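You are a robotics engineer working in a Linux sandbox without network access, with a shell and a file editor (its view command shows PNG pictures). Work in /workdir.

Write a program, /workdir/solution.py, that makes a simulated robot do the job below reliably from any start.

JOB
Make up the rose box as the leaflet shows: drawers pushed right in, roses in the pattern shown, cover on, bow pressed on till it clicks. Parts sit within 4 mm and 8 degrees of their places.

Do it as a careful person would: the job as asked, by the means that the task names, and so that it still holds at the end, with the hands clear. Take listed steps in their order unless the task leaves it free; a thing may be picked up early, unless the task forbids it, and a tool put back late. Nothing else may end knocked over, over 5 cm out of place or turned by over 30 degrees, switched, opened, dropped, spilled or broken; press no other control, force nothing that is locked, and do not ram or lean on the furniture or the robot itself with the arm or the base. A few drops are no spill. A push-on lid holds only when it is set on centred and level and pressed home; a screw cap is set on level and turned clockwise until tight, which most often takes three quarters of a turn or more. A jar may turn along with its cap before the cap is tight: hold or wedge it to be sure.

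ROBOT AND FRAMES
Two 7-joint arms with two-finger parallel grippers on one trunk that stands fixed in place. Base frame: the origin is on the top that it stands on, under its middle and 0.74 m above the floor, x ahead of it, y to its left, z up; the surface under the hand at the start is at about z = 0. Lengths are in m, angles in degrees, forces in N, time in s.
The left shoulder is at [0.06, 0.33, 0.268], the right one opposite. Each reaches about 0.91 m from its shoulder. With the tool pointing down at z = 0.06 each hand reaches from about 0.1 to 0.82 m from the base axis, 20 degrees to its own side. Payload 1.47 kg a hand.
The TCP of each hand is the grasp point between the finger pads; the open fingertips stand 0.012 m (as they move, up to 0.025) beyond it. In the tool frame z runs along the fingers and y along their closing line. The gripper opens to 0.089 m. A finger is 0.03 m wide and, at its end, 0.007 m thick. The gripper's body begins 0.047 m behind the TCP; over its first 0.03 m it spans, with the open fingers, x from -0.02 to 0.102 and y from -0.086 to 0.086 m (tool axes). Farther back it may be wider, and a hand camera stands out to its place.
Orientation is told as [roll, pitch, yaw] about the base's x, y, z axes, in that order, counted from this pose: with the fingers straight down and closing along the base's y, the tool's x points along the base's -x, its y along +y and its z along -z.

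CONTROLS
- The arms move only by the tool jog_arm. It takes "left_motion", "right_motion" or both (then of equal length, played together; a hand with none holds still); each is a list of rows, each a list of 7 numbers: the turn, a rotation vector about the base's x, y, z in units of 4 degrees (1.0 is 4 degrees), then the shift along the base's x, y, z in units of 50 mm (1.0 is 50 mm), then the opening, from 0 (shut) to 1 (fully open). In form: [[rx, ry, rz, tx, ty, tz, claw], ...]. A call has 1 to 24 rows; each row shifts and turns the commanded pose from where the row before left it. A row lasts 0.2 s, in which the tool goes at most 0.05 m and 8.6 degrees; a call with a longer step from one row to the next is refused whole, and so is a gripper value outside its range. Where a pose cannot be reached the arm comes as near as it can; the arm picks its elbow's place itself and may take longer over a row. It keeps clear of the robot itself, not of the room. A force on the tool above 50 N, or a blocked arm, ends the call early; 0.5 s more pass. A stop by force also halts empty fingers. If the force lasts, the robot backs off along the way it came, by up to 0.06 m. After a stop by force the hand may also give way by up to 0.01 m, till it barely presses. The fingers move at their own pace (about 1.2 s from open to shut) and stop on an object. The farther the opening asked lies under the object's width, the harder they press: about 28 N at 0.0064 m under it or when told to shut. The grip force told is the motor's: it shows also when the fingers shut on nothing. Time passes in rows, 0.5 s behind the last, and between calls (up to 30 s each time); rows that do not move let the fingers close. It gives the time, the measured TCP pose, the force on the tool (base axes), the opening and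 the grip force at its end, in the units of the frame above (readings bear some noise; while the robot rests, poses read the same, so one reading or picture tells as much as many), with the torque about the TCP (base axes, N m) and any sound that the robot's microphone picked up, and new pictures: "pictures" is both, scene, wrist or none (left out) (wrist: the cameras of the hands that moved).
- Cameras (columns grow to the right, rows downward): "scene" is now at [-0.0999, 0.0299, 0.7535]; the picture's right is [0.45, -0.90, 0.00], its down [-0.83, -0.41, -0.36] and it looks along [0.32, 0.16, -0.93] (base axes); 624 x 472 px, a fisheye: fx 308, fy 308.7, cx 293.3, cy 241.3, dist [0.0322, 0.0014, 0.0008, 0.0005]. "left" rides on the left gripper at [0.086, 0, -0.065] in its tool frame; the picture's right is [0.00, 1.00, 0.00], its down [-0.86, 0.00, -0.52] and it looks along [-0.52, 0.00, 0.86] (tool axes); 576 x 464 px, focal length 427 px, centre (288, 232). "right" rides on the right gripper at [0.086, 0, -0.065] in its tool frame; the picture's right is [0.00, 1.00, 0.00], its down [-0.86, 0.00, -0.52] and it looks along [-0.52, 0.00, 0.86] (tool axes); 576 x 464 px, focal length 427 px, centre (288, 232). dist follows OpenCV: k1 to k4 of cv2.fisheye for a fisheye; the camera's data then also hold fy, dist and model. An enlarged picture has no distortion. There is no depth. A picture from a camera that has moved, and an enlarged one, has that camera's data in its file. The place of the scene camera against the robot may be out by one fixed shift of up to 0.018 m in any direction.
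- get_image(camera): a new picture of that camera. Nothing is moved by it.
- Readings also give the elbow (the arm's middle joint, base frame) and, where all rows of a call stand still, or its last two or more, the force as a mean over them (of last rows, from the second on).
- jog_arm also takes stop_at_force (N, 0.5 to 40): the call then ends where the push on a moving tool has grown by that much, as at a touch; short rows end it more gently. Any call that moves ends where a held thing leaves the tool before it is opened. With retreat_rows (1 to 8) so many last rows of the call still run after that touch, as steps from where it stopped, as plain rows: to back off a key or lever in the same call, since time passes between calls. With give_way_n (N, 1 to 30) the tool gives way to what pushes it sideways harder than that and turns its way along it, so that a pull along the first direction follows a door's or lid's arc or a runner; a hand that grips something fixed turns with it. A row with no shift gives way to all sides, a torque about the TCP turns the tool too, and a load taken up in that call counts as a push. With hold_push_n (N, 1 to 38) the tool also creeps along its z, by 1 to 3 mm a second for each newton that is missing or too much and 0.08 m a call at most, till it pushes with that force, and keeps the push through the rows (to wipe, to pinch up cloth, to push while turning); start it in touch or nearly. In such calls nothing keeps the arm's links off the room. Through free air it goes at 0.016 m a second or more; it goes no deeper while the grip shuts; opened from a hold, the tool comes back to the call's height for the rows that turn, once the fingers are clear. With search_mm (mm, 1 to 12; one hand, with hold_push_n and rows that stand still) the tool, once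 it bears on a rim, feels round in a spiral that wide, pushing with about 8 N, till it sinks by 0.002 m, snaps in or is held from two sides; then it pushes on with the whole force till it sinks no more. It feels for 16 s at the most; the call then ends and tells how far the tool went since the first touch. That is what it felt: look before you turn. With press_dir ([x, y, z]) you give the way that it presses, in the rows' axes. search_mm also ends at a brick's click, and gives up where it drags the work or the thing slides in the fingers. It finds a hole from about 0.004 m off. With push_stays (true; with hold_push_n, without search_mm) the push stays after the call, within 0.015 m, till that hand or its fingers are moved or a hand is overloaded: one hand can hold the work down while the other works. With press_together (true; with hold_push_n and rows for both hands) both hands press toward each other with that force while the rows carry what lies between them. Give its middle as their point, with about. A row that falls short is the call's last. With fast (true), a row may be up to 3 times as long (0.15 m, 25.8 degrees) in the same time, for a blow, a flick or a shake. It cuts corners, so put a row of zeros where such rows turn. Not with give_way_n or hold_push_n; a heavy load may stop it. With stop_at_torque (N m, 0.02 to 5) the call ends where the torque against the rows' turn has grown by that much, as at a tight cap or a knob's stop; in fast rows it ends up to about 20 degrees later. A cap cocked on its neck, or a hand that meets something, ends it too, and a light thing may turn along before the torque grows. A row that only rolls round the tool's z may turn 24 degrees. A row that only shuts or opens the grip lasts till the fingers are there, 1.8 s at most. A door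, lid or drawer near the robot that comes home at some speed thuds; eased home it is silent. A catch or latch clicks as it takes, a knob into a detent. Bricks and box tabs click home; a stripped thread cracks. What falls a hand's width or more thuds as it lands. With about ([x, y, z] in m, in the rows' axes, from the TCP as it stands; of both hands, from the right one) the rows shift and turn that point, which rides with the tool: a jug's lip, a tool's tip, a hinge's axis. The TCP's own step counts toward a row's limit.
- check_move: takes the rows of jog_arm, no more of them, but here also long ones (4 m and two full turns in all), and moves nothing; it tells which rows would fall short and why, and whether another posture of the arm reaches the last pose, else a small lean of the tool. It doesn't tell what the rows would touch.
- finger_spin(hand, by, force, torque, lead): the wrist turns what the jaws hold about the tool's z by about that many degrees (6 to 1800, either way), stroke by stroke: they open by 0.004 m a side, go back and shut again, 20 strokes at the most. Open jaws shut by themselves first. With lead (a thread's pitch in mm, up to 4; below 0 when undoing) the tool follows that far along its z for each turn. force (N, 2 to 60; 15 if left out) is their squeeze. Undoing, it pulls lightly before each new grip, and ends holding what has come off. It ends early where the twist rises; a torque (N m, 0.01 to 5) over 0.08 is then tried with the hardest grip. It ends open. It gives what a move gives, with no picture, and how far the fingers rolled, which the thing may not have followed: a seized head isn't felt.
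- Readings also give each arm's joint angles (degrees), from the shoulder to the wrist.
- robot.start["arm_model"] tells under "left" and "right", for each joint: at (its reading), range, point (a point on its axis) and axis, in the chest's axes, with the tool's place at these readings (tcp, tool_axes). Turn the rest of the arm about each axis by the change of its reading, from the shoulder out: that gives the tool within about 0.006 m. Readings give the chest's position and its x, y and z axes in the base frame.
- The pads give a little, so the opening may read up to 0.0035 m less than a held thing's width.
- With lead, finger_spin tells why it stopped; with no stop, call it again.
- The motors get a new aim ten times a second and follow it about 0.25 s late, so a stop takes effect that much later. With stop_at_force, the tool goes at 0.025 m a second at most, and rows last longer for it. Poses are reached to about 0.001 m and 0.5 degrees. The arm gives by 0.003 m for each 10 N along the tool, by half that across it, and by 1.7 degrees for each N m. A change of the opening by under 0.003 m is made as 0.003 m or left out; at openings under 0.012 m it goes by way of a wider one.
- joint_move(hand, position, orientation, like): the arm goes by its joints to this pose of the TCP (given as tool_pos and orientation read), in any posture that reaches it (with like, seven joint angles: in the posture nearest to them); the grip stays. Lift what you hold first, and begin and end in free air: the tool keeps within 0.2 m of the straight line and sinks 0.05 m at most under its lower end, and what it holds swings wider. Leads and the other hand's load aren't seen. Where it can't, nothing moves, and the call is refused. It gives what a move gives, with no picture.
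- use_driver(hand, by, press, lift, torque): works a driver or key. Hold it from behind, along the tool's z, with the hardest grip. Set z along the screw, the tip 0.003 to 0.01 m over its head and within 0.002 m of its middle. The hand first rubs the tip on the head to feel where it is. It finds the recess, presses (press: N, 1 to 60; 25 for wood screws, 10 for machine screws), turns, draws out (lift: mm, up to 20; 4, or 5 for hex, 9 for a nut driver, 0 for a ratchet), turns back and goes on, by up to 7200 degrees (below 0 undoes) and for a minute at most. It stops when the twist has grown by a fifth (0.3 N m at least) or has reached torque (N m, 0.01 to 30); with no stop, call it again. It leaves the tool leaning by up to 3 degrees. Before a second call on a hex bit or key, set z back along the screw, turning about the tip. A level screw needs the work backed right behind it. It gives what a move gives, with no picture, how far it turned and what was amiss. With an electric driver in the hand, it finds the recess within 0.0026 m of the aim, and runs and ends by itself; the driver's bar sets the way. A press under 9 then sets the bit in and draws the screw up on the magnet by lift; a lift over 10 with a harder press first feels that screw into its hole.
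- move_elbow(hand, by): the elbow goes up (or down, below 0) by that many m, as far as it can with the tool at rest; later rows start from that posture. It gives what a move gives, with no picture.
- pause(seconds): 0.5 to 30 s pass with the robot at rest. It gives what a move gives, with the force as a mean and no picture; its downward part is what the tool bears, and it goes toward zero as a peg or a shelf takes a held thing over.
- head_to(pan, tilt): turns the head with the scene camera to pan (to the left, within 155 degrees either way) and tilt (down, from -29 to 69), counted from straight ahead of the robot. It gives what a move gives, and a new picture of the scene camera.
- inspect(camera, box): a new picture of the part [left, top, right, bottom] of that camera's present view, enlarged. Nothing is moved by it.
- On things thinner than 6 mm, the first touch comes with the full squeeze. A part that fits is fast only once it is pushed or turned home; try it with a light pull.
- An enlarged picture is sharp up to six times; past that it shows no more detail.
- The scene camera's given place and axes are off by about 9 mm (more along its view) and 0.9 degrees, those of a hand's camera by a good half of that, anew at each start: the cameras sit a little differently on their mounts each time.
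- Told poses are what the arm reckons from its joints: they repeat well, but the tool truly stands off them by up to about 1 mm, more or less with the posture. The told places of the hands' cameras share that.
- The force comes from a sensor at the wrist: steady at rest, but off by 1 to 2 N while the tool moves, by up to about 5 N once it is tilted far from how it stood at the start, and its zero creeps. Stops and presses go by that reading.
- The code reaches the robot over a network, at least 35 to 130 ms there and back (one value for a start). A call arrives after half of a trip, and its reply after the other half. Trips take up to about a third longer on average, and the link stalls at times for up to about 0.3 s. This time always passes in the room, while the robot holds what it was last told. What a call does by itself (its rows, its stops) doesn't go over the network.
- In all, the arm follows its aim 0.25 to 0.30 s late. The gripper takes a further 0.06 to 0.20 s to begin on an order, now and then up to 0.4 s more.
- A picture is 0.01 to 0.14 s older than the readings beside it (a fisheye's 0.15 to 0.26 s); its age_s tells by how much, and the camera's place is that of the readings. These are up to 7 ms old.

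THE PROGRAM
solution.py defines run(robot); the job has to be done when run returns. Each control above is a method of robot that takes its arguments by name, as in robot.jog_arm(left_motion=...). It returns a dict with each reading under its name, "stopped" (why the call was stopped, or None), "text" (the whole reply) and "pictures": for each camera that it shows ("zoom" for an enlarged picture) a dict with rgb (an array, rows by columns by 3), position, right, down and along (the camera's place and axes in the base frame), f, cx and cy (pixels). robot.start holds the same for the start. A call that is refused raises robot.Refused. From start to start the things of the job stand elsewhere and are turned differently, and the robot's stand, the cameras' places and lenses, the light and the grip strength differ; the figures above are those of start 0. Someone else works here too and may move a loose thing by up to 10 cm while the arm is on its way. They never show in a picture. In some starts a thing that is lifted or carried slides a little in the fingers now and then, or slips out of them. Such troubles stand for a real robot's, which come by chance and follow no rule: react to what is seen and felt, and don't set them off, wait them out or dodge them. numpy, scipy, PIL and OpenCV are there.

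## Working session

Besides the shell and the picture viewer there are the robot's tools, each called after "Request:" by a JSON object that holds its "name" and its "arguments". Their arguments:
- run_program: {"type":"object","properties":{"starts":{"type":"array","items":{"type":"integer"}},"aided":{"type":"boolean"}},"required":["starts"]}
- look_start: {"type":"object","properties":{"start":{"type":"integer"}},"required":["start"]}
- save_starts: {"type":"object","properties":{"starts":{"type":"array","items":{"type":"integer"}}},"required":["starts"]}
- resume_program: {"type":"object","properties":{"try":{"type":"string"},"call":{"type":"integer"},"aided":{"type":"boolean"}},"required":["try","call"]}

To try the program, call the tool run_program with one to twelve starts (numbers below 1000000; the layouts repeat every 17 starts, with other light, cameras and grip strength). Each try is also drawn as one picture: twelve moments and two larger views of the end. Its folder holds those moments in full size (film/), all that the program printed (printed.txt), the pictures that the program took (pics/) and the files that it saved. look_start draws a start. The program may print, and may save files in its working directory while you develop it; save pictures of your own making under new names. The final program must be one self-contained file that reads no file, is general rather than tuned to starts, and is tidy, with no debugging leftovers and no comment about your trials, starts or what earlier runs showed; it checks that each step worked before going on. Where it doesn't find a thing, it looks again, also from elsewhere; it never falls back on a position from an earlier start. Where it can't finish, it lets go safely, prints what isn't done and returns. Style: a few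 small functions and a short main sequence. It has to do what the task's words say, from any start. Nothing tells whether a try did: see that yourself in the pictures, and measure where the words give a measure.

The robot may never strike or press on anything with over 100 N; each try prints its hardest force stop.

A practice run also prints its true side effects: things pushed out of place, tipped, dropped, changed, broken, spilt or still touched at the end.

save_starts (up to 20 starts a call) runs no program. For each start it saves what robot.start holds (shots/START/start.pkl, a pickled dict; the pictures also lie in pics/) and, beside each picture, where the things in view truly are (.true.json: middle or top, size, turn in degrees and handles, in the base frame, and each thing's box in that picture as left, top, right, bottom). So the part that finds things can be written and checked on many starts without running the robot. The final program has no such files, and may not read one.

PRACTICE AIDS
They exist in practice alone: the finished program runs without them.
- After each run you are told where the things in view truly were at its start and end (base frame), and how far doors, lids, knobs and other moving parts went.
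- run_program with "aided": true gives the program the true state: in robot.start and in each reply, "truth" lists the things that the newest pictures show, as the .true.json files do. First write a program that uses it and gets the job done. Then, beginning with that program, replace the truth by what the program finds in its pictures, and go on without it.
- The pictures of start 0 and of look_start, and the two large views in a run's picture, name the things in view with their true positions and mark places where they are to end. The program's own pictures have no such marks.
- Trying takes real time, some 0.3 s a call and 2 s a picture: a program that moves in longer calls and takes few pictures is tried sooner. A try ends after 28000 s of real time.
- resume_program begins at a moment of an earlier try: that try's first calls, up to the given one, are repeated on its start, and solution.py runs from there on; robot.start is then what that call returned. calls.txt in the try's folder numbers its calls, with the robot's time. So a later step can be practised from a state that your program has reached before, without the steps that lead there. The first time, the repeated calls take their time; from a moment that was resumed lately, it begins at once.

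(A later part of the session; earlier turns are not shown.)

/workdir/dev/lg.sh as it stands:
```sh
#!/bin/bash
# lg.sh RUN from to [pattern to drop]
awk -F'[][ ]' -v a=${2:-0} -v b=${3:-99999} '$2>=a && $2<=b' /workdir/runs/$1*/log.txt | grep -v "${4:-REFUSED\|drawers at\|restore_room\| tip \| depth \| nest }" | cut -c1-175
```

Request:
{"name": "run_program", "arguments": {"starts": [51,52,53,54,55,57,60,61,63,64,65,93], "aided": true}}

```text
start 51: the program ran to its end; ended at 867 s after 502 calls; force stops 0; side effects: none; picture: runs/041_start51/film.png
truly, at the start (base frame, m): rose box middle [0.251, -0.096, 0.037], turned 9.0 degrees; soap drawer middle [0.429, -0.132, 0.015], turned -175.0 degrees; soap drawer middle [0.508, -0.316, 0.015], turned -174.0 degrees; soap rose middle [0.391, 0.299, 0.031], turned 35.0 degrees; soap rose middle [0.34, 0.134, 0.038], turned -95.0 degrees; soap rose middle [0.335, 0.077, 0.038], turned -95.0 degrees; soap rose middle [0.277, 0.082, 0.038], turned -95.0 degrees; soap rose middle [0.219, 0.087, 0.038], turned -95.0 degrees; soap rose middle [0.306, 0.283, 0.031], turned -19.0 degrees; soap rose middle [0.167, 0.15, 0.038], turned -95.0 degrees; soap rose middle [0.162, 0.093, 0.038], turned -95.0 degrees; clear cover middle [0.302, -0.296, 0.037], turned -1.0 degrees; dotted bow middle [0.438, 0.062, 0.015], turned 39.0 degrees; leaflet middle [0.641, -0.025, 0.133], turned -90.0 degrees; rose carrier middle [0.254, 0.142, 0.017], turned -95.0 degrees
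truly, at the end (base frame, m): rose box middle [0.258, -0.1, 0.037], turned 11.0 degrees; soap rose middle [0.283, -0.096, 0.078], turned -12.0 degrees; soap rose middle [0.185, -0.115, 0.078], turned -142.0 degrees; soap rose middle [0.195, -0.164, 0.078], turned -65.0 degrees; soap rose middle [0.243, -0.154, 0.078], turned -95.0 degrees; soap rose middle [0.224, -0.057, 0.078], turned -97.0 degrees; soap rose middle [0.273, -0.047, 0.078], turned -65.0 degrees; soap rose middle [0.175, -0.066, 0.078], turned -152.0 degrees; soap rose middle [0.332, -0.086, 0.078], turned -110.0 degrees; soap rose middle [0.234, -0.105, 0.078], turned -78.0 degrees; soap rose middle [0.322, -0.037, 0.078], turned -18.0 degrees; soap rose middle [0.292, -0.145, 0.078], turned -94.0 degrees; soap rose middle [0.341, -0.135, 0.078], turned -95.0 degrees; clear cover middle [0.258, -0.101, 0.103], turned -169.0 degrees; dotted bow middle [0.258, -0.101, 0.135], turned 55.0 degrees; tester bar middle [0.3, -0.715, 0.017], turned -90.0 degrees
Looking again: a drawer had to be worked free.
The rose box is made up.
[502] END real 981s cpu 88s

start 52: the program ran to its end; ended at 726 s after 454 calls; force stops 0; side effects: none; picture: runs/041_start52/film.png
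truly, at the start (base frame, m): rose box middle [0.255, -0.076, 0.037], turned 147.0 degrees; soap drawer middle [0.451, -0.103, 0.015], turned 165.0 degrees; soap drawer middle [0.522, -0.332, 0.015], turned 170.0 degrees; soap rose middle [0.448, 0.314, 0.031], turned -12.0 degrees; soap rose middle [0.446, 0.165, 0.038], turned -89.0 degrees; soap rose middle [0.447, 0.107, 0.038], turned -89.0 degrees; soap rose middle [0.388, 0.222, 0.038], turned -89.0 degrees; soap rose middle [0.388, 0.164, 0.038], turned -89.0 degrees; soap rose middle [0.389, 0.106, 0.038], turned -89.0 degrees; soap rose middle [0.33, 0.221, 0.038], turned -89.0 degrees; soap rose middle [0.33, 0.163, 0.038], turned -89.0 degrees; soap rose middle [0.331, 0.105, 0.038], turned -89.0 degrees; soap rose middle [0.053, 0.168, 0.031], turned -18.0 degrees; soap rose middle [0.19, 0.168, 0.031], turned 110.0 degrees; soap rose middle [0.273, 0.104, 0.038], turned -89.0 degrees; clear cover middle [0.322, -0.302, 0.037], turned 0.0 degrees
truly, at the end (base frame, m): rose box middle [0.253, -0.077, 0.037], turned 149.0 degrees; soap rose middle [0.292, -0.158, 0.078], turned -58.0 degrees; soap rose middle [0.257, -0.021, 0.078], turned -121.0 degrees; soap rose middle [0.215, 0.005, 0.078], turned -90.0 degrees; soap rose middle [0.3, -0.046, 0.078], turned -106.0 degrees; soap rose middle [0.189, -0.038, 0.078], turned -90.0 degrees; soap rose middle [0.343, -0.072, 0.078], turned -61.0 degrees; soap rose middle [0.232, -0.064, 0.078], turned -136.0 degrees; soap rose middle [0.318, -0.115, 0.078], turned -120.0 degrees; soap rose middle [0.275, -0.09, 0.078], turned -61.0 degrees; soap rose middle [0.163, -0.081, 0.078], turned -4.0 degrees; soap rose middle [0.249, -0.132, 0.078], turned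 106.0 degrees; soap rose middle [0.207, -0.107, 0.078], turned -120.0 degrees; clear cover middle [0.252, -0.077, 0.103], turned -31.0 degrees; dotted bow middle [0.252, -0.077, 0.135], turned -97.0 degrees; tester bar middle [0.3, -0.715, 0.017], turned -90.0 degrees
The rose box is made up.
[454] END real 722s cpu 47s

start 53: the program ran to its end; ended at 619 s after 394 calls; force stops 0; side effects: none; picture: runs/041_start53/film.png
truly, at the start (base frame, m): rose box middle [0.311, -0.097, 0.037], turned -89.0 degrees; soap drawer middle [0.493, -0.175, 0.015], turned -180.0 degrees; soap drawer middle [0.528, -0.34, 0.015], turned -178.0 degrees; soap rose middle [0.467, 0.242, 0.031], turned -55.0 degrees; soap rose middle [0.351, 0.111, 0.038], turned -99.0 degrees; soap rose middle [0.342, 0.054, 0.038], turned -99.0 degrees; soap rose middle [0.302, 0.177, 0.038], turned -99.0 degrees; soap rose middle [0.293, 0.12, 0.038], turned -99.0 degrees; soap rose middle [0.285, 0.062, 0.038], turned -99.0 degrees; soap rose middle [0.379, 0.269, 0.031], turned 111.0 degrees; soap rose middle [0.236, 0.128, 0.038], turned -99.0 degrees; soap rose middle [0.227, 0.071, 0.038], turned -99.0 degrees; soap rose middle [0.187, 0.194, 0.038], turned -99.0 degrees; soap rose middle [0.179, 0.137, 0.038], turned -99.0 degrees; soap rose middle [0.17, 0.08, 0.038], turned -99.0 degrees; clear cover middle [0.329, -0.316, 0.037], turned 2.0 degrees
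truly, at the end (base frame, m): rose box middle [0.324, -0.098, 0.037], turned -89.0 degrees; soap drawer middle [0.285, -0.049, 0.019], turned -89.0 degrees; soap drawer middle [0.287, -0.149, 0.019], turned -89.0 degrees; soap rose middle [0.371, -0.022, 0.078], turned -53.0 degrees; soap rose middle [0.373, -0.072, 0.078], turned -97.0 degrees; soap rose middle [0.374, -0.122, 0.078], turned -78.0 degrees; soap rose middle [0.324, -0.122, 0.078], turned -112.0 degrees; soap rose middle [0.321, -0.023, 0.078], turned -84.0 degrees; soap rose middle [0.323, -0.073, 0.078], turned -143.0 degrees; soap rose middle [0.375, -0.171, 0.078], turned 108.0 degrees; soap rose middle [0.326, -0.173, 0.078], turned -112.0 degrees; soap rose middle [0.271, -0.024, 0.078], turned -148.0 degrees; soap rose middle [0.273, -0.074, 0.078], turned -143.0 degrees; soap rose middle [0.274, -0.124, 0.078], turned -126.0 degrees; soap rose middle [0.275, -0.174, 0.078], turned -125.0 degrees; clear cover middle [0.323, -0.098, 0.103], turned 91.0 degrees
The rose box is made up.
[394] END real 641s cpu 35s

start 54: the program ran to its end; ended at 650 s after 397 calls; force stops 0; side effects: none; picture: runs/041_start54/film.png
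truly, at the start (base frame, m): rose box middle [0.303, -0.075, 0.037], turned -92.0 degrees; soap drawer middle [0.474, -0.119, 0.015], turned -167.0 degrees; soap drawer middle [0.52, -0.313, 0.015], turned 142.0 degrees; soap rose middle [0.507, 0.294, 0.031], turned -5.0 degrees; soap rose middle [0.422, 0.153, 0.038], turned -90.0 degrees; soap rose middle [0.422, 0.095, 0.038], turned -90.0 degrees; soap rose middle [0.421, 0.27, 0.031], turned 2.0 degrees; soap rose middle [0.364, 0.153, 0.038], turned -90.0 degrees; soap rose middle [0.364, 0.095, 0.038], turned -90.0 degrees; soap rose middle [0.306, 0.211, 0.038], turned -90.0 degrees; soap rose middle [0.306, 0.153, 0.038], turned -90.0 degrees; soap rose middle [0.306, 0.095, 0.038], turned -90.0 degrees; soap rose middle [0.333, 0.283, 0.031], turned 3.0 degrees; soap rose middle [0.135, 0.096, 0.031], turned 43.0 degrees; soap rose middle [0.248, 0.095, 0.038], turned -90.0 degrees; clear cover middle [0.338, -0.306, 0.037], turned -1.0 degrees
truly, at the end (base frame, m): rose box middle [0.319, -0.078, 0.037], turned -92.0 degrees; soap drawer middle [0.283, -0.027, 0.019], turned -92.0 degrees; soap drawer middle [0.279, -0.126, 0.019], turned -93.0 degrees; soap rose middle [0.317, -0.102, 0.078], turned 41.0 degrees; soap rose middle [0.267, -0.101, 0.078], turned -92.0 degrees; soap rose middle [0.265, -0.151, 0.078], turned -65.0 degrees; soap rose middle [0.365, -0.155, 0.078], turned 0.0 degrees; soap rose middle [0.315, -0.152, 0.078], turned -92.0 degrees; soap rose middle [0.32, -0.053, 0.078], turned -138.0 degrees; soap rose middle [0.27, -0.05, 0.078], turned -136.0 degrees; soap rose middle [0.322, -0.002, 0.078], turned -92.0 degrees; soap rose middle [0.367, -0.105, 0.078], turned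 -78.0 degrees; soap rose middle [0.371, -0.005, 0.078], turned 14.0 degrees; soap rose middle [0.369, -0.055, 0.078], turned 42.0 degrees; soap rose middle [0.272, 0.0, 0.078], turned -77.0 degrees; clear cover middle [0.319, -0.079, 0.103], turned 88.0 degrees
The rose box is made up.
[397] END real 648s cpu 32s

start 55: the program ran to its end; ended at 998 s after 562 calls; force stops 0; side effects: none; picture: runs/041_start55/film.png
truly, at the start (base frame, m): rose box middle [0.319, 0.126, 0.037], turned -98.0 degrees; soap drawer middle [0.459, 0.078, 0.015], turned 178.0 degrees; soap drawer middle [0.517, -0.13, 0.015], turned 159.0 degrees; soap rose middle [0.464, 0.407, 0.038], turned -91.0 degrees; soap rose middle [0.464, 0.349, 0.038], turned -91.0 degrees; soap rose middle [0.463, 0.291, 0.038], turned -91.0 degrees; soap rose middle [0.472, 0.472, 0.031], turned -3.0 degrees; soap rose middle [0.406, 0.35, 0.038], turned -91.0 degrees; soap rose middle [0.405, 0.292, 0.038], turned -91.0 degrees; soap rose middle [0.346, 0.474, 0.031], turned 82.0 degrees; soap rose middle [0.348, 0.35, 0.038], turned -91.0 degrees; soap rose middle [0.347, 0.292, 0.038], turned -91.0 degrees; soap rose middle [0.168, 0.36, 0.031], turned -172.0 degrees; soap rose middle [0.153, 0.176, 0.031], turned -2.0 degrees; clear cover middle [0.309, -0.101, 0.037], turned -5.0 degrees; dotted bow middle [0.48, 0.215, 0.015], turned -90.0 degrees
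truly, at the end (base frame, m): rose box middle [0.321, 0.13, 0.037], turned -97.0 degrees; soap drawer middle [0.277, 0.086, 0.019], turned -97.0 degrees; soap drawer middle [0.289, 0.184, 0.019], turned -97.0 degrees; soap rose middle [0.274, 0.161, 0.078], turned -143.0 degrees; soap rose middle [0.311, 0.055, 0.078], turned -97.0 degrees; soap rose middle [0.261, 0.062, 0.078], turned -97.0 degrees; soap rose middle [0.361, 0.05, 0.078], turned -10.0 degrees; soap rose middle [0.329, 0.205, 0.078], turned -97.0 degrees; soap rose middle [0.28, 0.211, 0.078], turned -108.0 degrees; soap rose middle [0.379, 0.199, 0.078], turned 70.0 degrees; soap rose middle [0.373, 0.149, 0.078], turned -97.0 degrees; soap rose middle [0.323, 0.155, 0.078], turned -52.0 degrees; soap rose middle [0.317, 0.105, 0.078], turned 161.0 degrees; soap rose middle [0.268, 0.112, 0.078], turned 87.0 degrees; soap rose middle [0.367, 0.099, 0.078], turned -21.0 degrees; clear cover middle [0.32, 0.131, 0.103], turned -97.0 degrees
Looking again: a drawer had to be worked free.
Looking again: a white rose is not where it was.
Looking again: the left hand has lost hold of the bow.
The rose box is made up.
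[562] END real 968s cpu 114s

start 57: the program ran to its end; ended at 1416 s after 727 calls; force stops 0; side effects: none; picture: runs/041_start57/film.png
truly, at the start (base frame, m): rose box middle [0.256, -0.053, 0.037], turned -93.0 degrees; soap drawer middle [0.43, -0.129, 0.015], turned -170.0 degrees; soap drawer middle [0.607, -0.296, 0.015], turned 141.0 degrees; soap rose middle [0.529, 0.236, 0.034], turned 149.0 degrees; soap rose middle [0.436, 0.163, 0.038], turned -87.0 degrees; soap rose middle [0.439, 0.105, 0.038], turned -87.0 degrees; soap rose middle [0.482, 0.311, 0.031], turned -17.0 degrees; soap rose middle [0.378, 0.16, 0.038], turned -87.0 degrees; soap rose middle [0.381, 0.103, 0.038], turned -87.0 degrees; soap rose middle [0.308, 0.4, 0.016], turned 3.0 degrees; soap rose middle [0.32, 0.158, 0.038], turned -87.0 degrees; soap rose middle [0.323, 0.1, 0.038], turned -87.0 degrees; soap rose middle [0.117, 0.226, 0.031], turned 178.0 degrees; soap rose middle [0.262, 0.155, 0.038], turned -87.0 degrees; soap rose middle [0.265, 0.097, 0.038], turned -87.0 degrees; clear cover middle [0.291, -0.309, 0.037], turned -1.0 degrees
truly, at the end (base frame, m): rose box middle [0.175, -0.094, 0.037], turned -95.0 degrees; soap drawer middle [0.142, -0.042, 0.019], turned -95.0 degrees; soap drawer middle [0.132, -0.14, 0.019], turned -95.0 degrees; soap rose middle [0.529, 0.236, 0.034], turned 149.0 degrees; soap rose middle [0.436, 0.163, 0.038], turned -87.0 degrees; soap rose middle [0.439, 0.105, 0.038], turned -87.0 degrees; soap rose middle [0.482, 0.311, 0.031], turned -17.0 degrees; soap rose middle [0.378, 0.16, 0.038], turned -87.0 degrees; soap rose middle [0.381, 0.103, 0.038], turned -87.0 degrees; soap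 rose middle [0.236, -0.012, 0.088], turned -16.0 degrees; soap rose middle [0.32, 0.158, 0.038], turned -87.0 degrees; soap rose middle [0.323, 0.1, 0.038], turned -87.0 degrees; soap rose middle [0.117, 0.226, 0.031], turned 178.0 degrees; soap rose middle [0.262, 0.155, 0.038], turned -87.0 degrees; soap rose middle [0.265, 0.097, 0.038], turned -87.0 degrees; clear cover middle [0.291, -0.309, 0.037], turned -1.0 degrees
Looking again: the left elbow would come too near to a wall.
Looking again: a rose does not stand in its hole.
Looking again: a red rose is not where it was.
Looking again: a red rose is not where it was.
Looking again: a red rose is not where it was.
Looking again: a red rose is not where it was.
Looking again: a red rose is not where it was.
Looking again: a red rose is not where it was.
Looking again: a red rose is not where it was.
Looking again: a red rose is not where it was.
Looking again: a red rose is not where it was.
Looking again: a red rose is not where it was.
Not done: back row, middle row, front row, cover, bow.
[727] END real 1209s cpu 174s

start 60: the program ran to its end; ended at 741 s after 438 calls; force stops 0; side effects: none; picture: runs/041_start60/film.png
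truly, at the start (base frame, m): rose box middle [0.286, -0.088, 0.037], turned 84.0 degrees; soap drawer middle [0.458, -0.119, 0.015], turned -171.0 degrees; soap drawer middle [0.551, -0.321, 0.015], turned 100.0 degrees; soap rose middle [0.486, 0.287, 0.031], turned 158.0 degrees; soap rose middle [0.517, 0.164, 0.031], turned -137.0 degrees; soap rose middle [0.422, 0.095, 0.038], turned -90.0 degrees; soap rose middle [0.378, 0.278, 0.031], turned 10.0 degrees; soap rose middle [0.364, 0.153, 0.038], turned -90.0 degrees; soap rose middle [0.116, 0.207, 0.031], turned 33.0 degrees; clear cover middle [0.335, -0.303, 0.037], turned 0.0 degrees; dotted bow middle [0.469, 0.005, 0.015], turned -85.0 degrees; leaflet middle [0.641, -0.025, 0.133], turned -90.0 degrees; rose carrier middle [0.335, 0.153, 0.017], turned -90.0 degrees
truly, at the end (base frame, m): rose box middle [0.277, -0.088, 0.037], turned 83.0 degrees; soap rose middle [0.323, -0.119, 0.078], turned -164.0 degrees; soap rose middle [0.329, -0.07, 0.078], turned 69.0 degrees; soap rose middle [0.336, -0.02, 0.078], turned 9.0 degrees; soap rose middle [0.219, -0.157, 0.078], turned 1.0 degrees; soap rose middle [0.286, -0.014, 0.078], turned -127.0 degrees; soap rose middle [0.318, -0.169, 0.078], turned -67.0 degrees; soap rose middle [0.28, -0.063, 0.078], turned -131.0 degrees; soap rose middle [0.225, -0.107, 0.078], turned -112.0 degrees; soap rose middle [0.274, -0.113, 0.078], turned -52.0 degrees; soap rose middle [0.237, -0.008, 0.078], turned 27.0 degrees; soap rose middle [0.268, -0.162, 0.078], turned -112.0 degrees; soap rose middle [0.231, -0.057, 0.078], turned -111.0 degrees; clear cover middle [0.276, -0.087, 0.103], turned 83.0 degrees; dotted bow middle [0.276, -0.087, 0.135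], turned -31.0 degrees; tester bar middle [0.3, -0.715, 0.017], turned -90.0 degrees
Looking again: the left elbow would come too near to a wall.
The rose box is made up.
[438] END real 740s cpu 66s

start 61: the program ran to its end; ended at 934 s after 557 calls; force stops 0; side effects: none; picture: runs/041_start61/film.png
truly, at the start (base frame, m): rose box middle [0.21, -0.045, 0.037], turned 176.0 degrees; soap drawer middle [0.459, -0.124, 0.015], turned 50.0 degrees; soap drawer middle [0.462, -0.268, 0.015], turned 154.0 degrees; soap rose middle [0.457, 0.283, 0.031], turned 130.0 degrees; soap rose middle [0.422, 0.153, 0.038], turned -90.0 degrees; soap rose middle [0.422, 0.095, 0.038], turned -90.0 degrees; soap rose middle [0.322, 0.314, 0.031], turned -167.0 degrees; soap rose middle [0.364, 0.153, 0.038], turned -90.0 degrees; soap rose middle [0.364, 0.095, 0.038], turned -90.0 degrees; soap rose middle [0.306, 0.211, 0.038], turned -90.0 degrees; soap rose middle [0.306, 0.153, 0.038], turned -90.0 degrees; soap rose middle [0.306, 0.095, 0.038], turned -90.0 degrees; soap rose middle [0.248, 0.153, 0.038], turned -90.0 degrees; soap rose middle [0.103, 0.132, 0.031], turned -32.0 degrees; clear cover middle [0.27, -0.255, 0.037], turned -177.0 degrees; dotted bow middle [0.389, 0.008, 0.015], turned -75.0 degrees
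truly, at the end (base frame, m): rose box middle [0.211, -0.046, 0.037], turned 177.0 degrees; soap rose middle [0.187, -0.045, 0.078], turned 128.0 degrees; soap rose middle [0.188, 0.006, 0.078], turned -108.0 degrees; soap rose middle [0.139, 0.008, 0.078], turned 162.0 degrees; soap rose middle [0.284, -0.099, 0.078], turned -169.0 degrees; soap rose middle [0.137, -0.042, 0.078], turned -93.0 degrees; soap rose middle [0.289, 0.001, 0.078], turned -78.0 degrees; soap rose middle [0.239, 0.003, 0.078], turned -63.0 degrees; soap rose middle [0.286, -0.049, 0.078], turned -93.0 degrees; soap rose middle [0.236, -0.047, 0.078], turned -93.0 degrees; soap rose middle [0.134, -0.091, 0.078], turned 103.0 degrees; soap rose middle [0.234, -0.097, 0.078], turned -92.0 degrees; soap rose middle [0.184, -0.094, 0.078], turned -19.0 degrees; clear cover middle [0.211, -0.046, 0.103], turned 177.0 degrees; dotted bow middle [0.211, -0.046, 0.135], turned -76.0 degrees; header card middle [0.468, -0.515, 0.069], turned -90.0 degrees
Looking again: a cover is not where it was.
Looking again: no cover is to be seen.
The rose box is made up.
[557] END real 905s cpu 91s

start 63: the program ran to its end; ended at 611 s after 408 calls; force stops 0; side effects: none; picture: runs/041_start63/film.png
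truly, at the start (base frame, m): rose box middle [0.309, -0.08, 0.037], turned -91.0 degrees; soap drawer middle [0.483, -0.133, 0.015], turned 172.0 degrees; soap drawer middle [0.559, -0.308, 0.015], turned 91.0 degrees; soap rose middle [0.422, 0.211, 0.038], turned -90.0 degrees; soap rose middle [0.422, 0.153, 0.038], turned -90.0 degrees; soap rose middle [0.422, 0.095, 0.038], turned -90.0 degrees; soap rose middle [0.364, 0.211, 0.038], turned -90.0 degrees; soap rose middle [0.364, 0.153, 0.038], turned -90.0 degrees; soap rose middle [0.364, 0.095, 0.038], turned -90.0 degrees; soap rose middle [0.306, 0.211, 0.038], turned -90.0 degrees; soap rose middle [0.306, 0.153, 0.038], turned -90.0 degrees; soap rose middle [0.306, 0.095, 0.038], turned -90.0 degrees; soap rose middle [0.345, 0.341, 0.031], turned 8.0 degrees; soap rose middle [0.077, 0.095, 0.031], turned -18.0 degrees; soap rose middle [0.174, -0.013, 0.031], turned 30.0 degrees; clear cover middle [0.302, -0.305, 0.037], turned 169.0 degrees
truly, at the end (base frame, m): rose box middle [0.319, -0.079, 0.037], turned -91.0 degrees; soap drawer middle [0.283, -0.028, 0.019], turned -91.0 degrees; soap drawer middle [0.28, -0.128, 0.019], turned -91.0 degrees; soap rose middle [0.269, -0.053, 0.078], turned -61.0 degrees; soap rose middle [0.268, -0.102, 0.078], turned -91.0 degrees; soap rose middle [0.267, -0.152, 0.078], turned -106.0 degrees; soap rose middle [0.318, -0.103, 0.078], turned -61.0 degrees; soap rose middle [0.317, -0.153, 0.078], turned -106.0 degrees; soap rose middle [0.27, -0.003, 0.078], turned -92.0 degrees; soap rose middle [0.367, -0.154, 0.078], turned -136.0 degrees; soap rose middle [0.32, -0.004, 0.078], turned -91.0 degrees; soap rose middle [0.319, -0.054, 0.078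], turned -102.0 degrees; soap rose middle [0.37, -0.005, 0.078], turned 6.0 degrees; soap rose middle [0.369, -0.055, 0.078], turned 42.0 degrees; soap rose middle [0.368, -0.105, 0.078], turned 125.0 degrees; clear cover middle [0.319, -0.08, 0.103], turned 89.0 degrees
Looking again: the fingers met something above a purple rose.
The rose box is made up.
[408] END real 648s cpu 35s

start 64: the program ran to its end; ended at 633 s after 402 calls; force stops 0; side effects: none; picture: runs/041_start64/film.png
truly, at the start (base frame, m): rose box middle [0.292, -0.07, 0.037], turned 84.0 degrees; soap drawer middle [0.462, -0.143, 0.015], turned -65.0 degrees; soap drawer middle [0.537, -0.325, 0.015], turned 35.0 degrees; soap rose middle [0.454, 0.233, 0.038], turned -82.0 degrees; soap rose middle [0.462, 0.176, 0.038], turned -82.0 degrees; soap rose middle [0.47, 0.118, 0.038], turned -82.0 degrees; soap rose middle [0.49, 0.311, 0.031], turned 92.0 degrees; soap rose middle [0.405, 0.168, 0.038], turned -82.0 degrees; soap rose middle [0.413, 0.11, 0.038], turned -82.0 degrees; soap rose middle [0.268, 0.31, 0.031], turned 153.0 degrees; soap rose middle [0.347, 0.16, 0.038], turned -82.0 degrees; soap rose middle [0.355, 0.102, 0.038], turned -82.0 degrees; soap rose middle [0.073, 0.118, 0.031], turned -159.0 degrees; soap rose middle [0.29, 0.151, 0.038], turned -82.0 degrees; soap rose middle [0.216, 0.1, 0.031], turned -88.0 degrees; clear cover middle [0.327, -0.311, 0.037], turned -6.0 degrees
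truly, at the end (base frame, m): rose box middle [0.28, -0.066, 0.037], turned 85.0 degrees; soap rose middle [0.327, -0.096, 0.078], turned -56.0 degrees; soap rose middle [0.332, -0.046, 0.078], turned -101.0 degrees; soap rose middle [0.336, 0.004, 0.078], turned -114.0 degrees; soap rose middle [0.282, -0.042, 0.078], turned -18.0 degrees; soap rose middle [0.286, 0.008, 0.078], turned -89.0 degrees; soap rose middle [0.324, -0.145, 0.078], turned -86.0 degrees; soap rose middle [0.224, -0.137, 0.078], turned 147.0 degrees; soap rose middle [0.273, -0.141, 0.078], turned -88.0 degrees; soap rose middle [0.277, -0.091, 0.078], turned -85.0 degrees; soap rose middle [0.236, 0.013, 0.078], turned -88.0 degrees; soap rose middle [0.228, -0.087, 0.078], turned -37.0 degrees; soap rose middle [0.232, -0.037, 0.078], turned -94.0 degrees; clear cover middle [0.279, -0.066, 0.103], turned -95.0 degrees; dotted bow middle [0.279, -0.066, 0.135], turned -32.0 degrees; tester bar middle [0.3, -0.715, 0.017], turned -90.0 degrees
The rose box is made up.
[402] END real 622s cpu 35s

start 65: the program ran to its end; ended at 659 s after 429 calls; force stops 0; side effects: none; picture: runs/041_start65/film.png
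truly, at the start (base frame, m): rose box middle [0.248, -0.077, 0.037], turned -98.0 degrees; soap drawer middle [0.414, -0.141, 0.015], turned 11.0 degrees; soap drawer middle [0.516, -0.28, 0.015], turned -176.0 degrees; soap rose middle [0.495, 0.214, 0.038], turned -90.0 degrees; soap rose middle [0.495, 0.156, 0.038], turned -90.0 degrees; soap rose middle [0.495, 0.098, 0.038], turned -90.0 degrees; soap rose middle [0.392, 0.296, 0.031], turned 30.0 degrees; soap rose middle [0.437, 0.156, 0.038], turned -90.0 degrees; soap rose middle [0.437, 0.098, 0.038], turned -90.0 degrees; soap rose middle [0.313, 0.329, 0.031], turned -42.0 degrees; soap rose middle [0.379, 0.156, 0.038], turned -90.0 degrees; soap rose middle [0.379, 0.098, 0.038], turned -90.0 degrees; soap rose middle [0.072, 0.231, 0.031], turned 94.0 degrees; soap rose middle [0.321, 0.156, 0.038], turned -90.0 degrees; soap rose middle [0.189, 0.145, 0.031], turned 116.0 degrees; clear cover middle [0.323, -0.317, 0.037], turned 1.0 degrees
truly, at the end (base frame, m): rose box middle [0.252, -0.081, 0.037], turned -94.0 degrees; soap drawer middle [0.218, -0.028, 0.019], turned -94.0 degrees; soap drawer middle [0.211, -0.128, 0.019], turned -95.0 degrees; soap rose middle [0.205, -0.052, 0.078], turned -110.0 degrees; soap rose middle [0.2, -0.102, 0.078], turned -95.0 degrees; soap rose middle [0.196, -0.152, 0.078], turned -125.0 degrees; soap rose middle [0.296, -0.159, 0.078], turned 55.0 degrees; soap rose middle [0.246, -0.156, 0.078], turned -110.0 degrees; soap rose middle [0.207, -0.002, 0.078], turned -110.0 degrees; soap rose middle [0.25, -0.105, 0.078], turned 12.0 degrees; soap rose middle [0.258, -0.006, 0.078], turned -95.0 degrees; soap rose middle [0.254, -0.056, 0.078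], turned -49.0 degrees; soap rose middle [0.307, -0.01, 0.078], turned 165.0 degrees; soap rose middle [0.304, -0.06, 0.078], turned -80.0 degrees; soap rose middle [0.299, -0.109, 0.078], turned 110.0 degrees; clear cover middle [0.252, -0.08, 0.103], turned 86.0 degrees
The rose box is made up.
[429] END real 668s cpu 35s

start 93: the program ran to its end; ended at 996 s after 580 calls; force stops 0; side effects: none; picture: runs/041_start93/film.png
truly, at the start (base frame, m): rose box middle [0.278, 0.308, 0.037], turned 7.0 degrees; soap drawer middle [0.419, 0.111, 0.015], turned 175.0 degrees; soap drawer middle [0.498, 0.082, 0.015], turned -180.0 degrees; soap rose middle [0.493, 0.61, 0.031], turned 123.0 degrees; soap rose middle [0.422, 0.553, 0.038], turned -90.0 degrees; soap rose middle [0.422, 0.318, 0.016], turned 118.0 degrees; soap rose middle [0.364, 0.611, 0.038], turned -90.0 degrees; soap rose middle [0.364, 0.553, 0.038], turned -90.0 degrees; soap rose middle [0.364, 0.495, 0.038], turned -90.0 degrees; soap rose middle [0.281, 0.714, 0.031], turned 172.0 degrees; soap rose middle [0.306, 0.553, 0.038], turned -90.0 degrees; soap rose middle [0.306, 0.495, 0.038], turned -90.0 degrees; soap rose middle [0.133, 0.64, 0.031], turned -32.0 degrees; soap rose middle [0.248, 0.553, 0.038], turned -90.0 degrees; soap rose middle [0.12, 0.492, 0.031], turned -107.0 degrees; clear cover middle [0.242, 0.103, 0.037], turned -5.0 degrees
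truly, at the end (base frame, m): rose box middle [0.281, 0.316, 0.037], turned -7.0 degrees; soap drawer middle [0.327, 0.273, 0.019], turned -7.0 degrees; soap drawer middle [0.228, 0.285, 0.019], turned -7.0 degrees; soap rose middle [0.213, 0.374, 0.078], turned 73.0 degrees; soap rose middle [0.3, 0.263, 0.078], turned -95.0 degrees; soap rose middle [0.312, 0.363, 0.078], turned 149.0 degrees; soap rose middle [0.25, 0.269, 0.078], turned -81.0 degrees; soap rose middle [0.207, 0.325, 0.078], turned -142.0 degrees; soap rose middle [0.201, 0.275, 0.078], turned 83.0 degrees; soap rose middle [0.306, 0.313, 0.078], turned 117.0 degrees; soap rose middle [0.263, 0.369, 0.078], turned -81.0 degrees; soap rose middle [0.35, 0.258, 0.078], turned -108.0 degrees; soap rose middle [0.361, 0.357, 0.078], turned -18.0 degrees; soap rose middle [0.355, 0.307, 0.078], turned -38.0 degrees; soap rose middle [0.257, 0.32, 0.078], turned -152.0 degrees; clear cover middle [0.282, 0.316, 0.103], turned -7.0 degrees
Looking again: a drawer has missed its slot.
Looking again: the fingers met something above a purple rose.
Looking again: the cover does not go down.
The rose box is made up.
[580] END real 1263s cpu 309s
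```

```bash
cd /workdir/dev; ./lg.sh 041_start57 0 340 "REFUSED\|drawers at\|== restore\|== fetch" | cut -c1-165
```

```text
[59 100s] surveyed walls [0.71, 0.48, 2.0] missing {} real 93s
[59 100s] == make_room real 93 cpu 10
[59 100s] room 5.7 [0.075 0.    0.   ] [drawer(0.431,-0.135,0.000 y-169 s0.64)<0.3,0.2 0.6> bow(0.422,0.010,0.000 y0 s0.83)] right 6
[59 100s] set aside drawer(0.431,-0.135,0.000 y-169 s0.64)<0.3,0.2 0.6> right [ 0.49 -0.11  0.  ] 1.8 180
[64 120s] hover drawer(0.432,-0.136,0.000 y-169 s0.70)<0.4,-0.2 0.6> [0.0008 0.0001 0.    ] 0.53
[73 141s] set aside bow(0.422,0.010,0.000 y0 s0.83) left [0.49 0.01 0.  ] 1.3 180
[78 147s] hover bow(0.423,0.011,0.000 y0 s0.94) [ 0.0003 -0.0003  0.    ] 0.92
[101 185s] plan drawer(0.490,-0.110,0.000 y0 s0.00)<0.0,0.5 0.0> right 12 1.8 180
[107 191s] hover drawer(0.490,-0.110,0.000 y1 s0.73)<-0.1,0.5 0.6> [-0.0002 -0.0003  0.    ] 0.68
[114 202s] check_box 0.0013 0.27 0.27
[124 222s] drawer out 0.0424 -0.0007
[134 241s] drawer out -0.0001 0.0005
[134 241s] plan drawer(0.603,-0.301,0.000 y141 s0.69)<-0.0,-0.1 -0.4> right 13 2.7 180
[141 249s] hover drawer(0.603,-0.301,0.000 y141 s0.64)<0.2,0.3 -0.4> [-0.0011 -0.0011  0.    ] 0.46
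[147 259s] check_box 0.001 0.28 0.28
[157 278s] drawer out 0.041 -0.0007
[168 301s] drawer out -0.0004 -0.0016
[168 301s] restore [-0.086  0.001  0.   ] [-0.086  0.001  0.   ]
[190 334s] plan red(0.307,0.385,0.019 y-92 t80 s0.69)<-0.3,-0.5 t80> left 0 3.3 150
[195 346s] hover red(0.307,0.385,0.019 y-92 t80 s0.69)<-0.1,-0.8 t80> [-0.0001 -0.0002  0.    ] 0.86
[196 348s] TROUBLE the left elbow would come too near to a wall | jog:878 < feel:911 < take:1555 < fetch:2143
[225 412s] surveyed walls [0.71, 0.48, 2.0] missing {} real 388s
[225 412s] plan red(0.307,0.385,0.019 y-92 t80 s0.69)<-0.2,-0.2 t80> left 0 3.7 160
[229 421s] hover red(0.308,0.386,0.019 y-92 t80 s0.71)<0.3,0.1 t80> [-0.     -0.0005  0.    ] 0.83
[237 433s] tip [-9.9  2.1 62.9] [14.3 -0.  63.2] True True 6 true [ 4.   6.7 32.6] t29 dyaw -77.4
[240 437s] depth 0.006 [0.0, 0.0, 0.5]
[244 442s] depth 0.0037 [-0.1, -0.1, 0.1]
[251 450s] depth 0.0222 [-0.1, -0.2, 0.0]
[255 454s] planted 3.4 0.58 80.0
[255 454s] TROUBLE a rose does not stand in its hole | plant_rose:1858 < fit:2119 < fetch:2143
[281 507s] surveyed walls [0.71, 0.48, 2.0] missing {} real 467s
[281 507s] restore [0. 0. 0.] [0.013 0.013 0.   ]
[294 532s] plan red(0.313,0.016,0.093 y-112 t80 s0.64)<-13.6,-15.5 t80> left 0 2.3 150
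[297 542s] TROUBLE a red rose is not where it was | hover:1544 < take:1549 < fetch:2143
[327 602s] surveyed walls [0.71, 0.48, 2.0] missing {} real 548s
[327 602s] restore [0. 0. 0.] [-0.038  0.     0.   ]
```

```bash
cd /workdir/dev && for r in 93 61 60 55 51; do echo "== $r"; grep -B3 "TROUBLE" ../runs/041_start$r/log.txt | grep -v "drawers at\|^--\|== " | cut -c1-150; done; grep "cover top\|cover in hand" ../runs/041_start93/log.txt | cut -c1-200
```

```text
== 93
[132 273s] check_box 0.0011 0.74 0.74
[135 281s] regrip 0.0027
[145 295s] drawer out 0.0978 0.0266
[145 295s] TROUBLE a drawer has missed its slot | note_drawer:1729 < fit_drawer:1763 < fit:2119 < fetch:2143
[373 682s] plan purple(0.306,0.494,0.053 y0 s0.97)<0.0,-0.9 t0> left 11 1.0 180
[378 687s] hover purple(0.307,0.496,0.053 y0 s0.98)<0.9,0.8 t0> [0.0001 0.0006 0.    ] 0.94
[382 693s] TROUBLE the fingers met something above a purple rose | take:1558 < fetch:2143 < complete:2167
[520 902s] nest (-0.003, 0.003, 0) [-0.0036  0.003   0.006 ]
[522 904s] nest (-0.003, -0.005, 0) [-0.0032  0.0036  0.0136]
[525 908s] cover top 0.1282
[528 912s] TROUBLE the cover does not go down | put_cover:1902 < fit:2119 < fetch:2143
== 61
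[412 702s] plan cover(0.150,-0.550,0.000 y90 s0.00)<-1.0,1.0 -0.0> right 14 2.5 180
[421 718s] hover cover(0.150,-0.551,0.000 y90 s0.32)<31.9,68.0 -0.0> [-0.0192 -0.0192  0.    ] 0.0
[421 718s] TROUBLE a cover is not where it was | hover:1544 < take:1549 < fetch:2143
[467 784s] surveyed walls [0.71, 0.48, 2.0] missing {'cover': 1} real 749s
[467 784s] TROUBLE no cover is to be seen | fetch:2134 < complete:2167 < assemble:2180
== 60
[396 673s] plan bow(0.390,0.390,0.000 y0 s0.00)<-79.0,385.0> left 15 1.4 180
[402 680s] hover bow(0.394,0.392,0.000 y0 s0.93)<-74.8,386.6> [0.0004 0.0004 0.    ] 0.91
[403 682s] TROUBLE the left elbow would come too near to a wall | jog:878 < feel:911 < take:1555 < fetch:2143
== 55
[54 99s] room 5.3 [0.075 0.    0.   ] [drawer(0.458,0.072,0.000 y178 s0.57)<-0.8,0.8 0.2> bow(0.480,0.216,0.000 y0 s0.71)<-0.5,1.1>] right 8
[54 99s] set aside bow(0.480,0.216,0.000 y0 s0.71)<-0.5,1.1> left [0.41 0.57 0.  ] 1.6 180
[58 109s] hover bow(0.478,0.214,0.000 y0 s0.79)<-1.8,-0.7> [-0.0003 -0.0007  0.    ] 0.75
[80 155s] TROUBLE a drawer had to be worked free | work_free:2080 < make_room:2062 < assemble:2176
[451 805s] plan white(0.470,0.090,0.020 y-90 t100 s0.00)<-1.0,-3.6 t100> left 10 4.1 140
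[455 811s] TROUBLE a white rose is not where it was | hover:1544 < take:1549 < fetch:2143
[516 916s] plan bow(0.412,0.571,0.000 y0 s0.72)<-0.0,0.0> left 15 1.1 180
[522 926s] hover bow(0.412,0.573,0.000 y0 s0.92)<0.2,2.1> [ 0. -0.  0.] 0.91
[526 934s]    text: stopped in row 4 (left hand): the held thing left the tool; the commanded pose is now the measured one
[526 934s] TROUBLE the left hand has lost hold of the bow | call:865 < jog:883 < go:897 < take:1567
== 51
[45 83s] room 7.1 [0.045 0.03  0.   ] [cover(0.301,-0.295,0.000 y-0 s0.47)<-1.1,0.6 0.8> drawer(0.428,-0.138,0.000 y-175 s0.58)<-1.4,0.3 -0.2>] right 
[45 83s] set aside cover(0.301,-0.295,0.000 y-0 s0.47)<-1.1,0.6 0.8> right [ 0.11 -0.55  0.  ] 2.0 166
[50 120s] hover cover(0.302,-0.296,0.000 y-1 s0.38)<0.4,-0.2 0.2> [ 0.0013 -0.0005  0.    ] 0.8
[75 170s] TROUBLE a drawer had to be worked free | work_free:2080 < make_room:2062 < assemble:2176
[490 861s] cover in hand cover(0.331,0.270,0.198 y170 s0.08)<3.1,-2.6 -4.9> cover(0.332,0.270,0.198 y173 s0.51)<3.7,-2.6 -1.9> true [ 3.3  0.2 48.1] t3 dyaw 1.9
[501 877s] cover top 0.1281
[513 892s] cover top 0.1283
[525 908s] cover top 0.1282
[547 942s] cover in hand cover(0.335,0.276,0.194 y-178 s0.10)<2.8,-2.0 0.2> cover(0.335,0.277,0.197 y174 s0.08)<3.4,-1.4 -7.8> true [ 5.6 -0.6 51.5] t1 dyaw 7.8
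[555 955s] cover top 0.1202
```

```bash
cd /workdir; ls src dev runs | head -120; wc -l src/*
```

```text
dev:
build.py
cal0.py
col.py
data.py
e1.py
e2.py
e3.py
e4.py
e5.py
e6.py
e7.py
e8.py
e9.py
ed.py
harness.py
j1.py
j2.py
j3.py
j4.py
j5.py
j6.py
j7.py
k.py
k1.py
k10.py
k11.py
k12.py
k13.py
k14.py
k15.py
k16.py
k17.py
k18.py
k19.py
k2.py
k20.py
k21.py
k22.py
k23.py
k24.py
k25.py
k26.py
k27.py
k28.py
k29.py
k3.py
k30.py
k31.py
k32.py
k33.py
k34.py
k35.py
k36.py
k4.py
k5.py
k6.py
k7.py
k8.py
k9.py
kin0.py
kin1.py
lay.py
lg.sh
lint.py
lm.py
m1.py
m2.py
m3.py
m4.py
m5.py
m6.py
meas0.py
mock.py
mont.py
mv.py
ortho.py
ov.py
pl.py
ps.py
rp.py
s1.py
st.py
sub.py
t.py
v1.py
v2.py
v3.py
v4.py
v5.py
v6.py
v7.py
v8.py
v9.py
w1.py
w10.py
w2.py
w3.py
w4.py
w5.py
w6.py
w7.py
w8.py
w9.py
why.py
x1.py
x2.py
xlib.py

runs:
002_start0
003_start0
004_start16
004_start6
004_start8
004_start9
005_start2
006_start2
007_start2
008_start2
    56 src/00_head.py
   166 src/10_geometry.py
   139 src/15_camera.py
   310 src/16_things.py
   111 src/17_table.py
   369 src/20_arm.py
   238 src/30_survey.py
   286 src/40_handling.py
   269 src/50_fitting.py
   165 src/60_room.py
   117 src/90_main.py
  2226 total
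```

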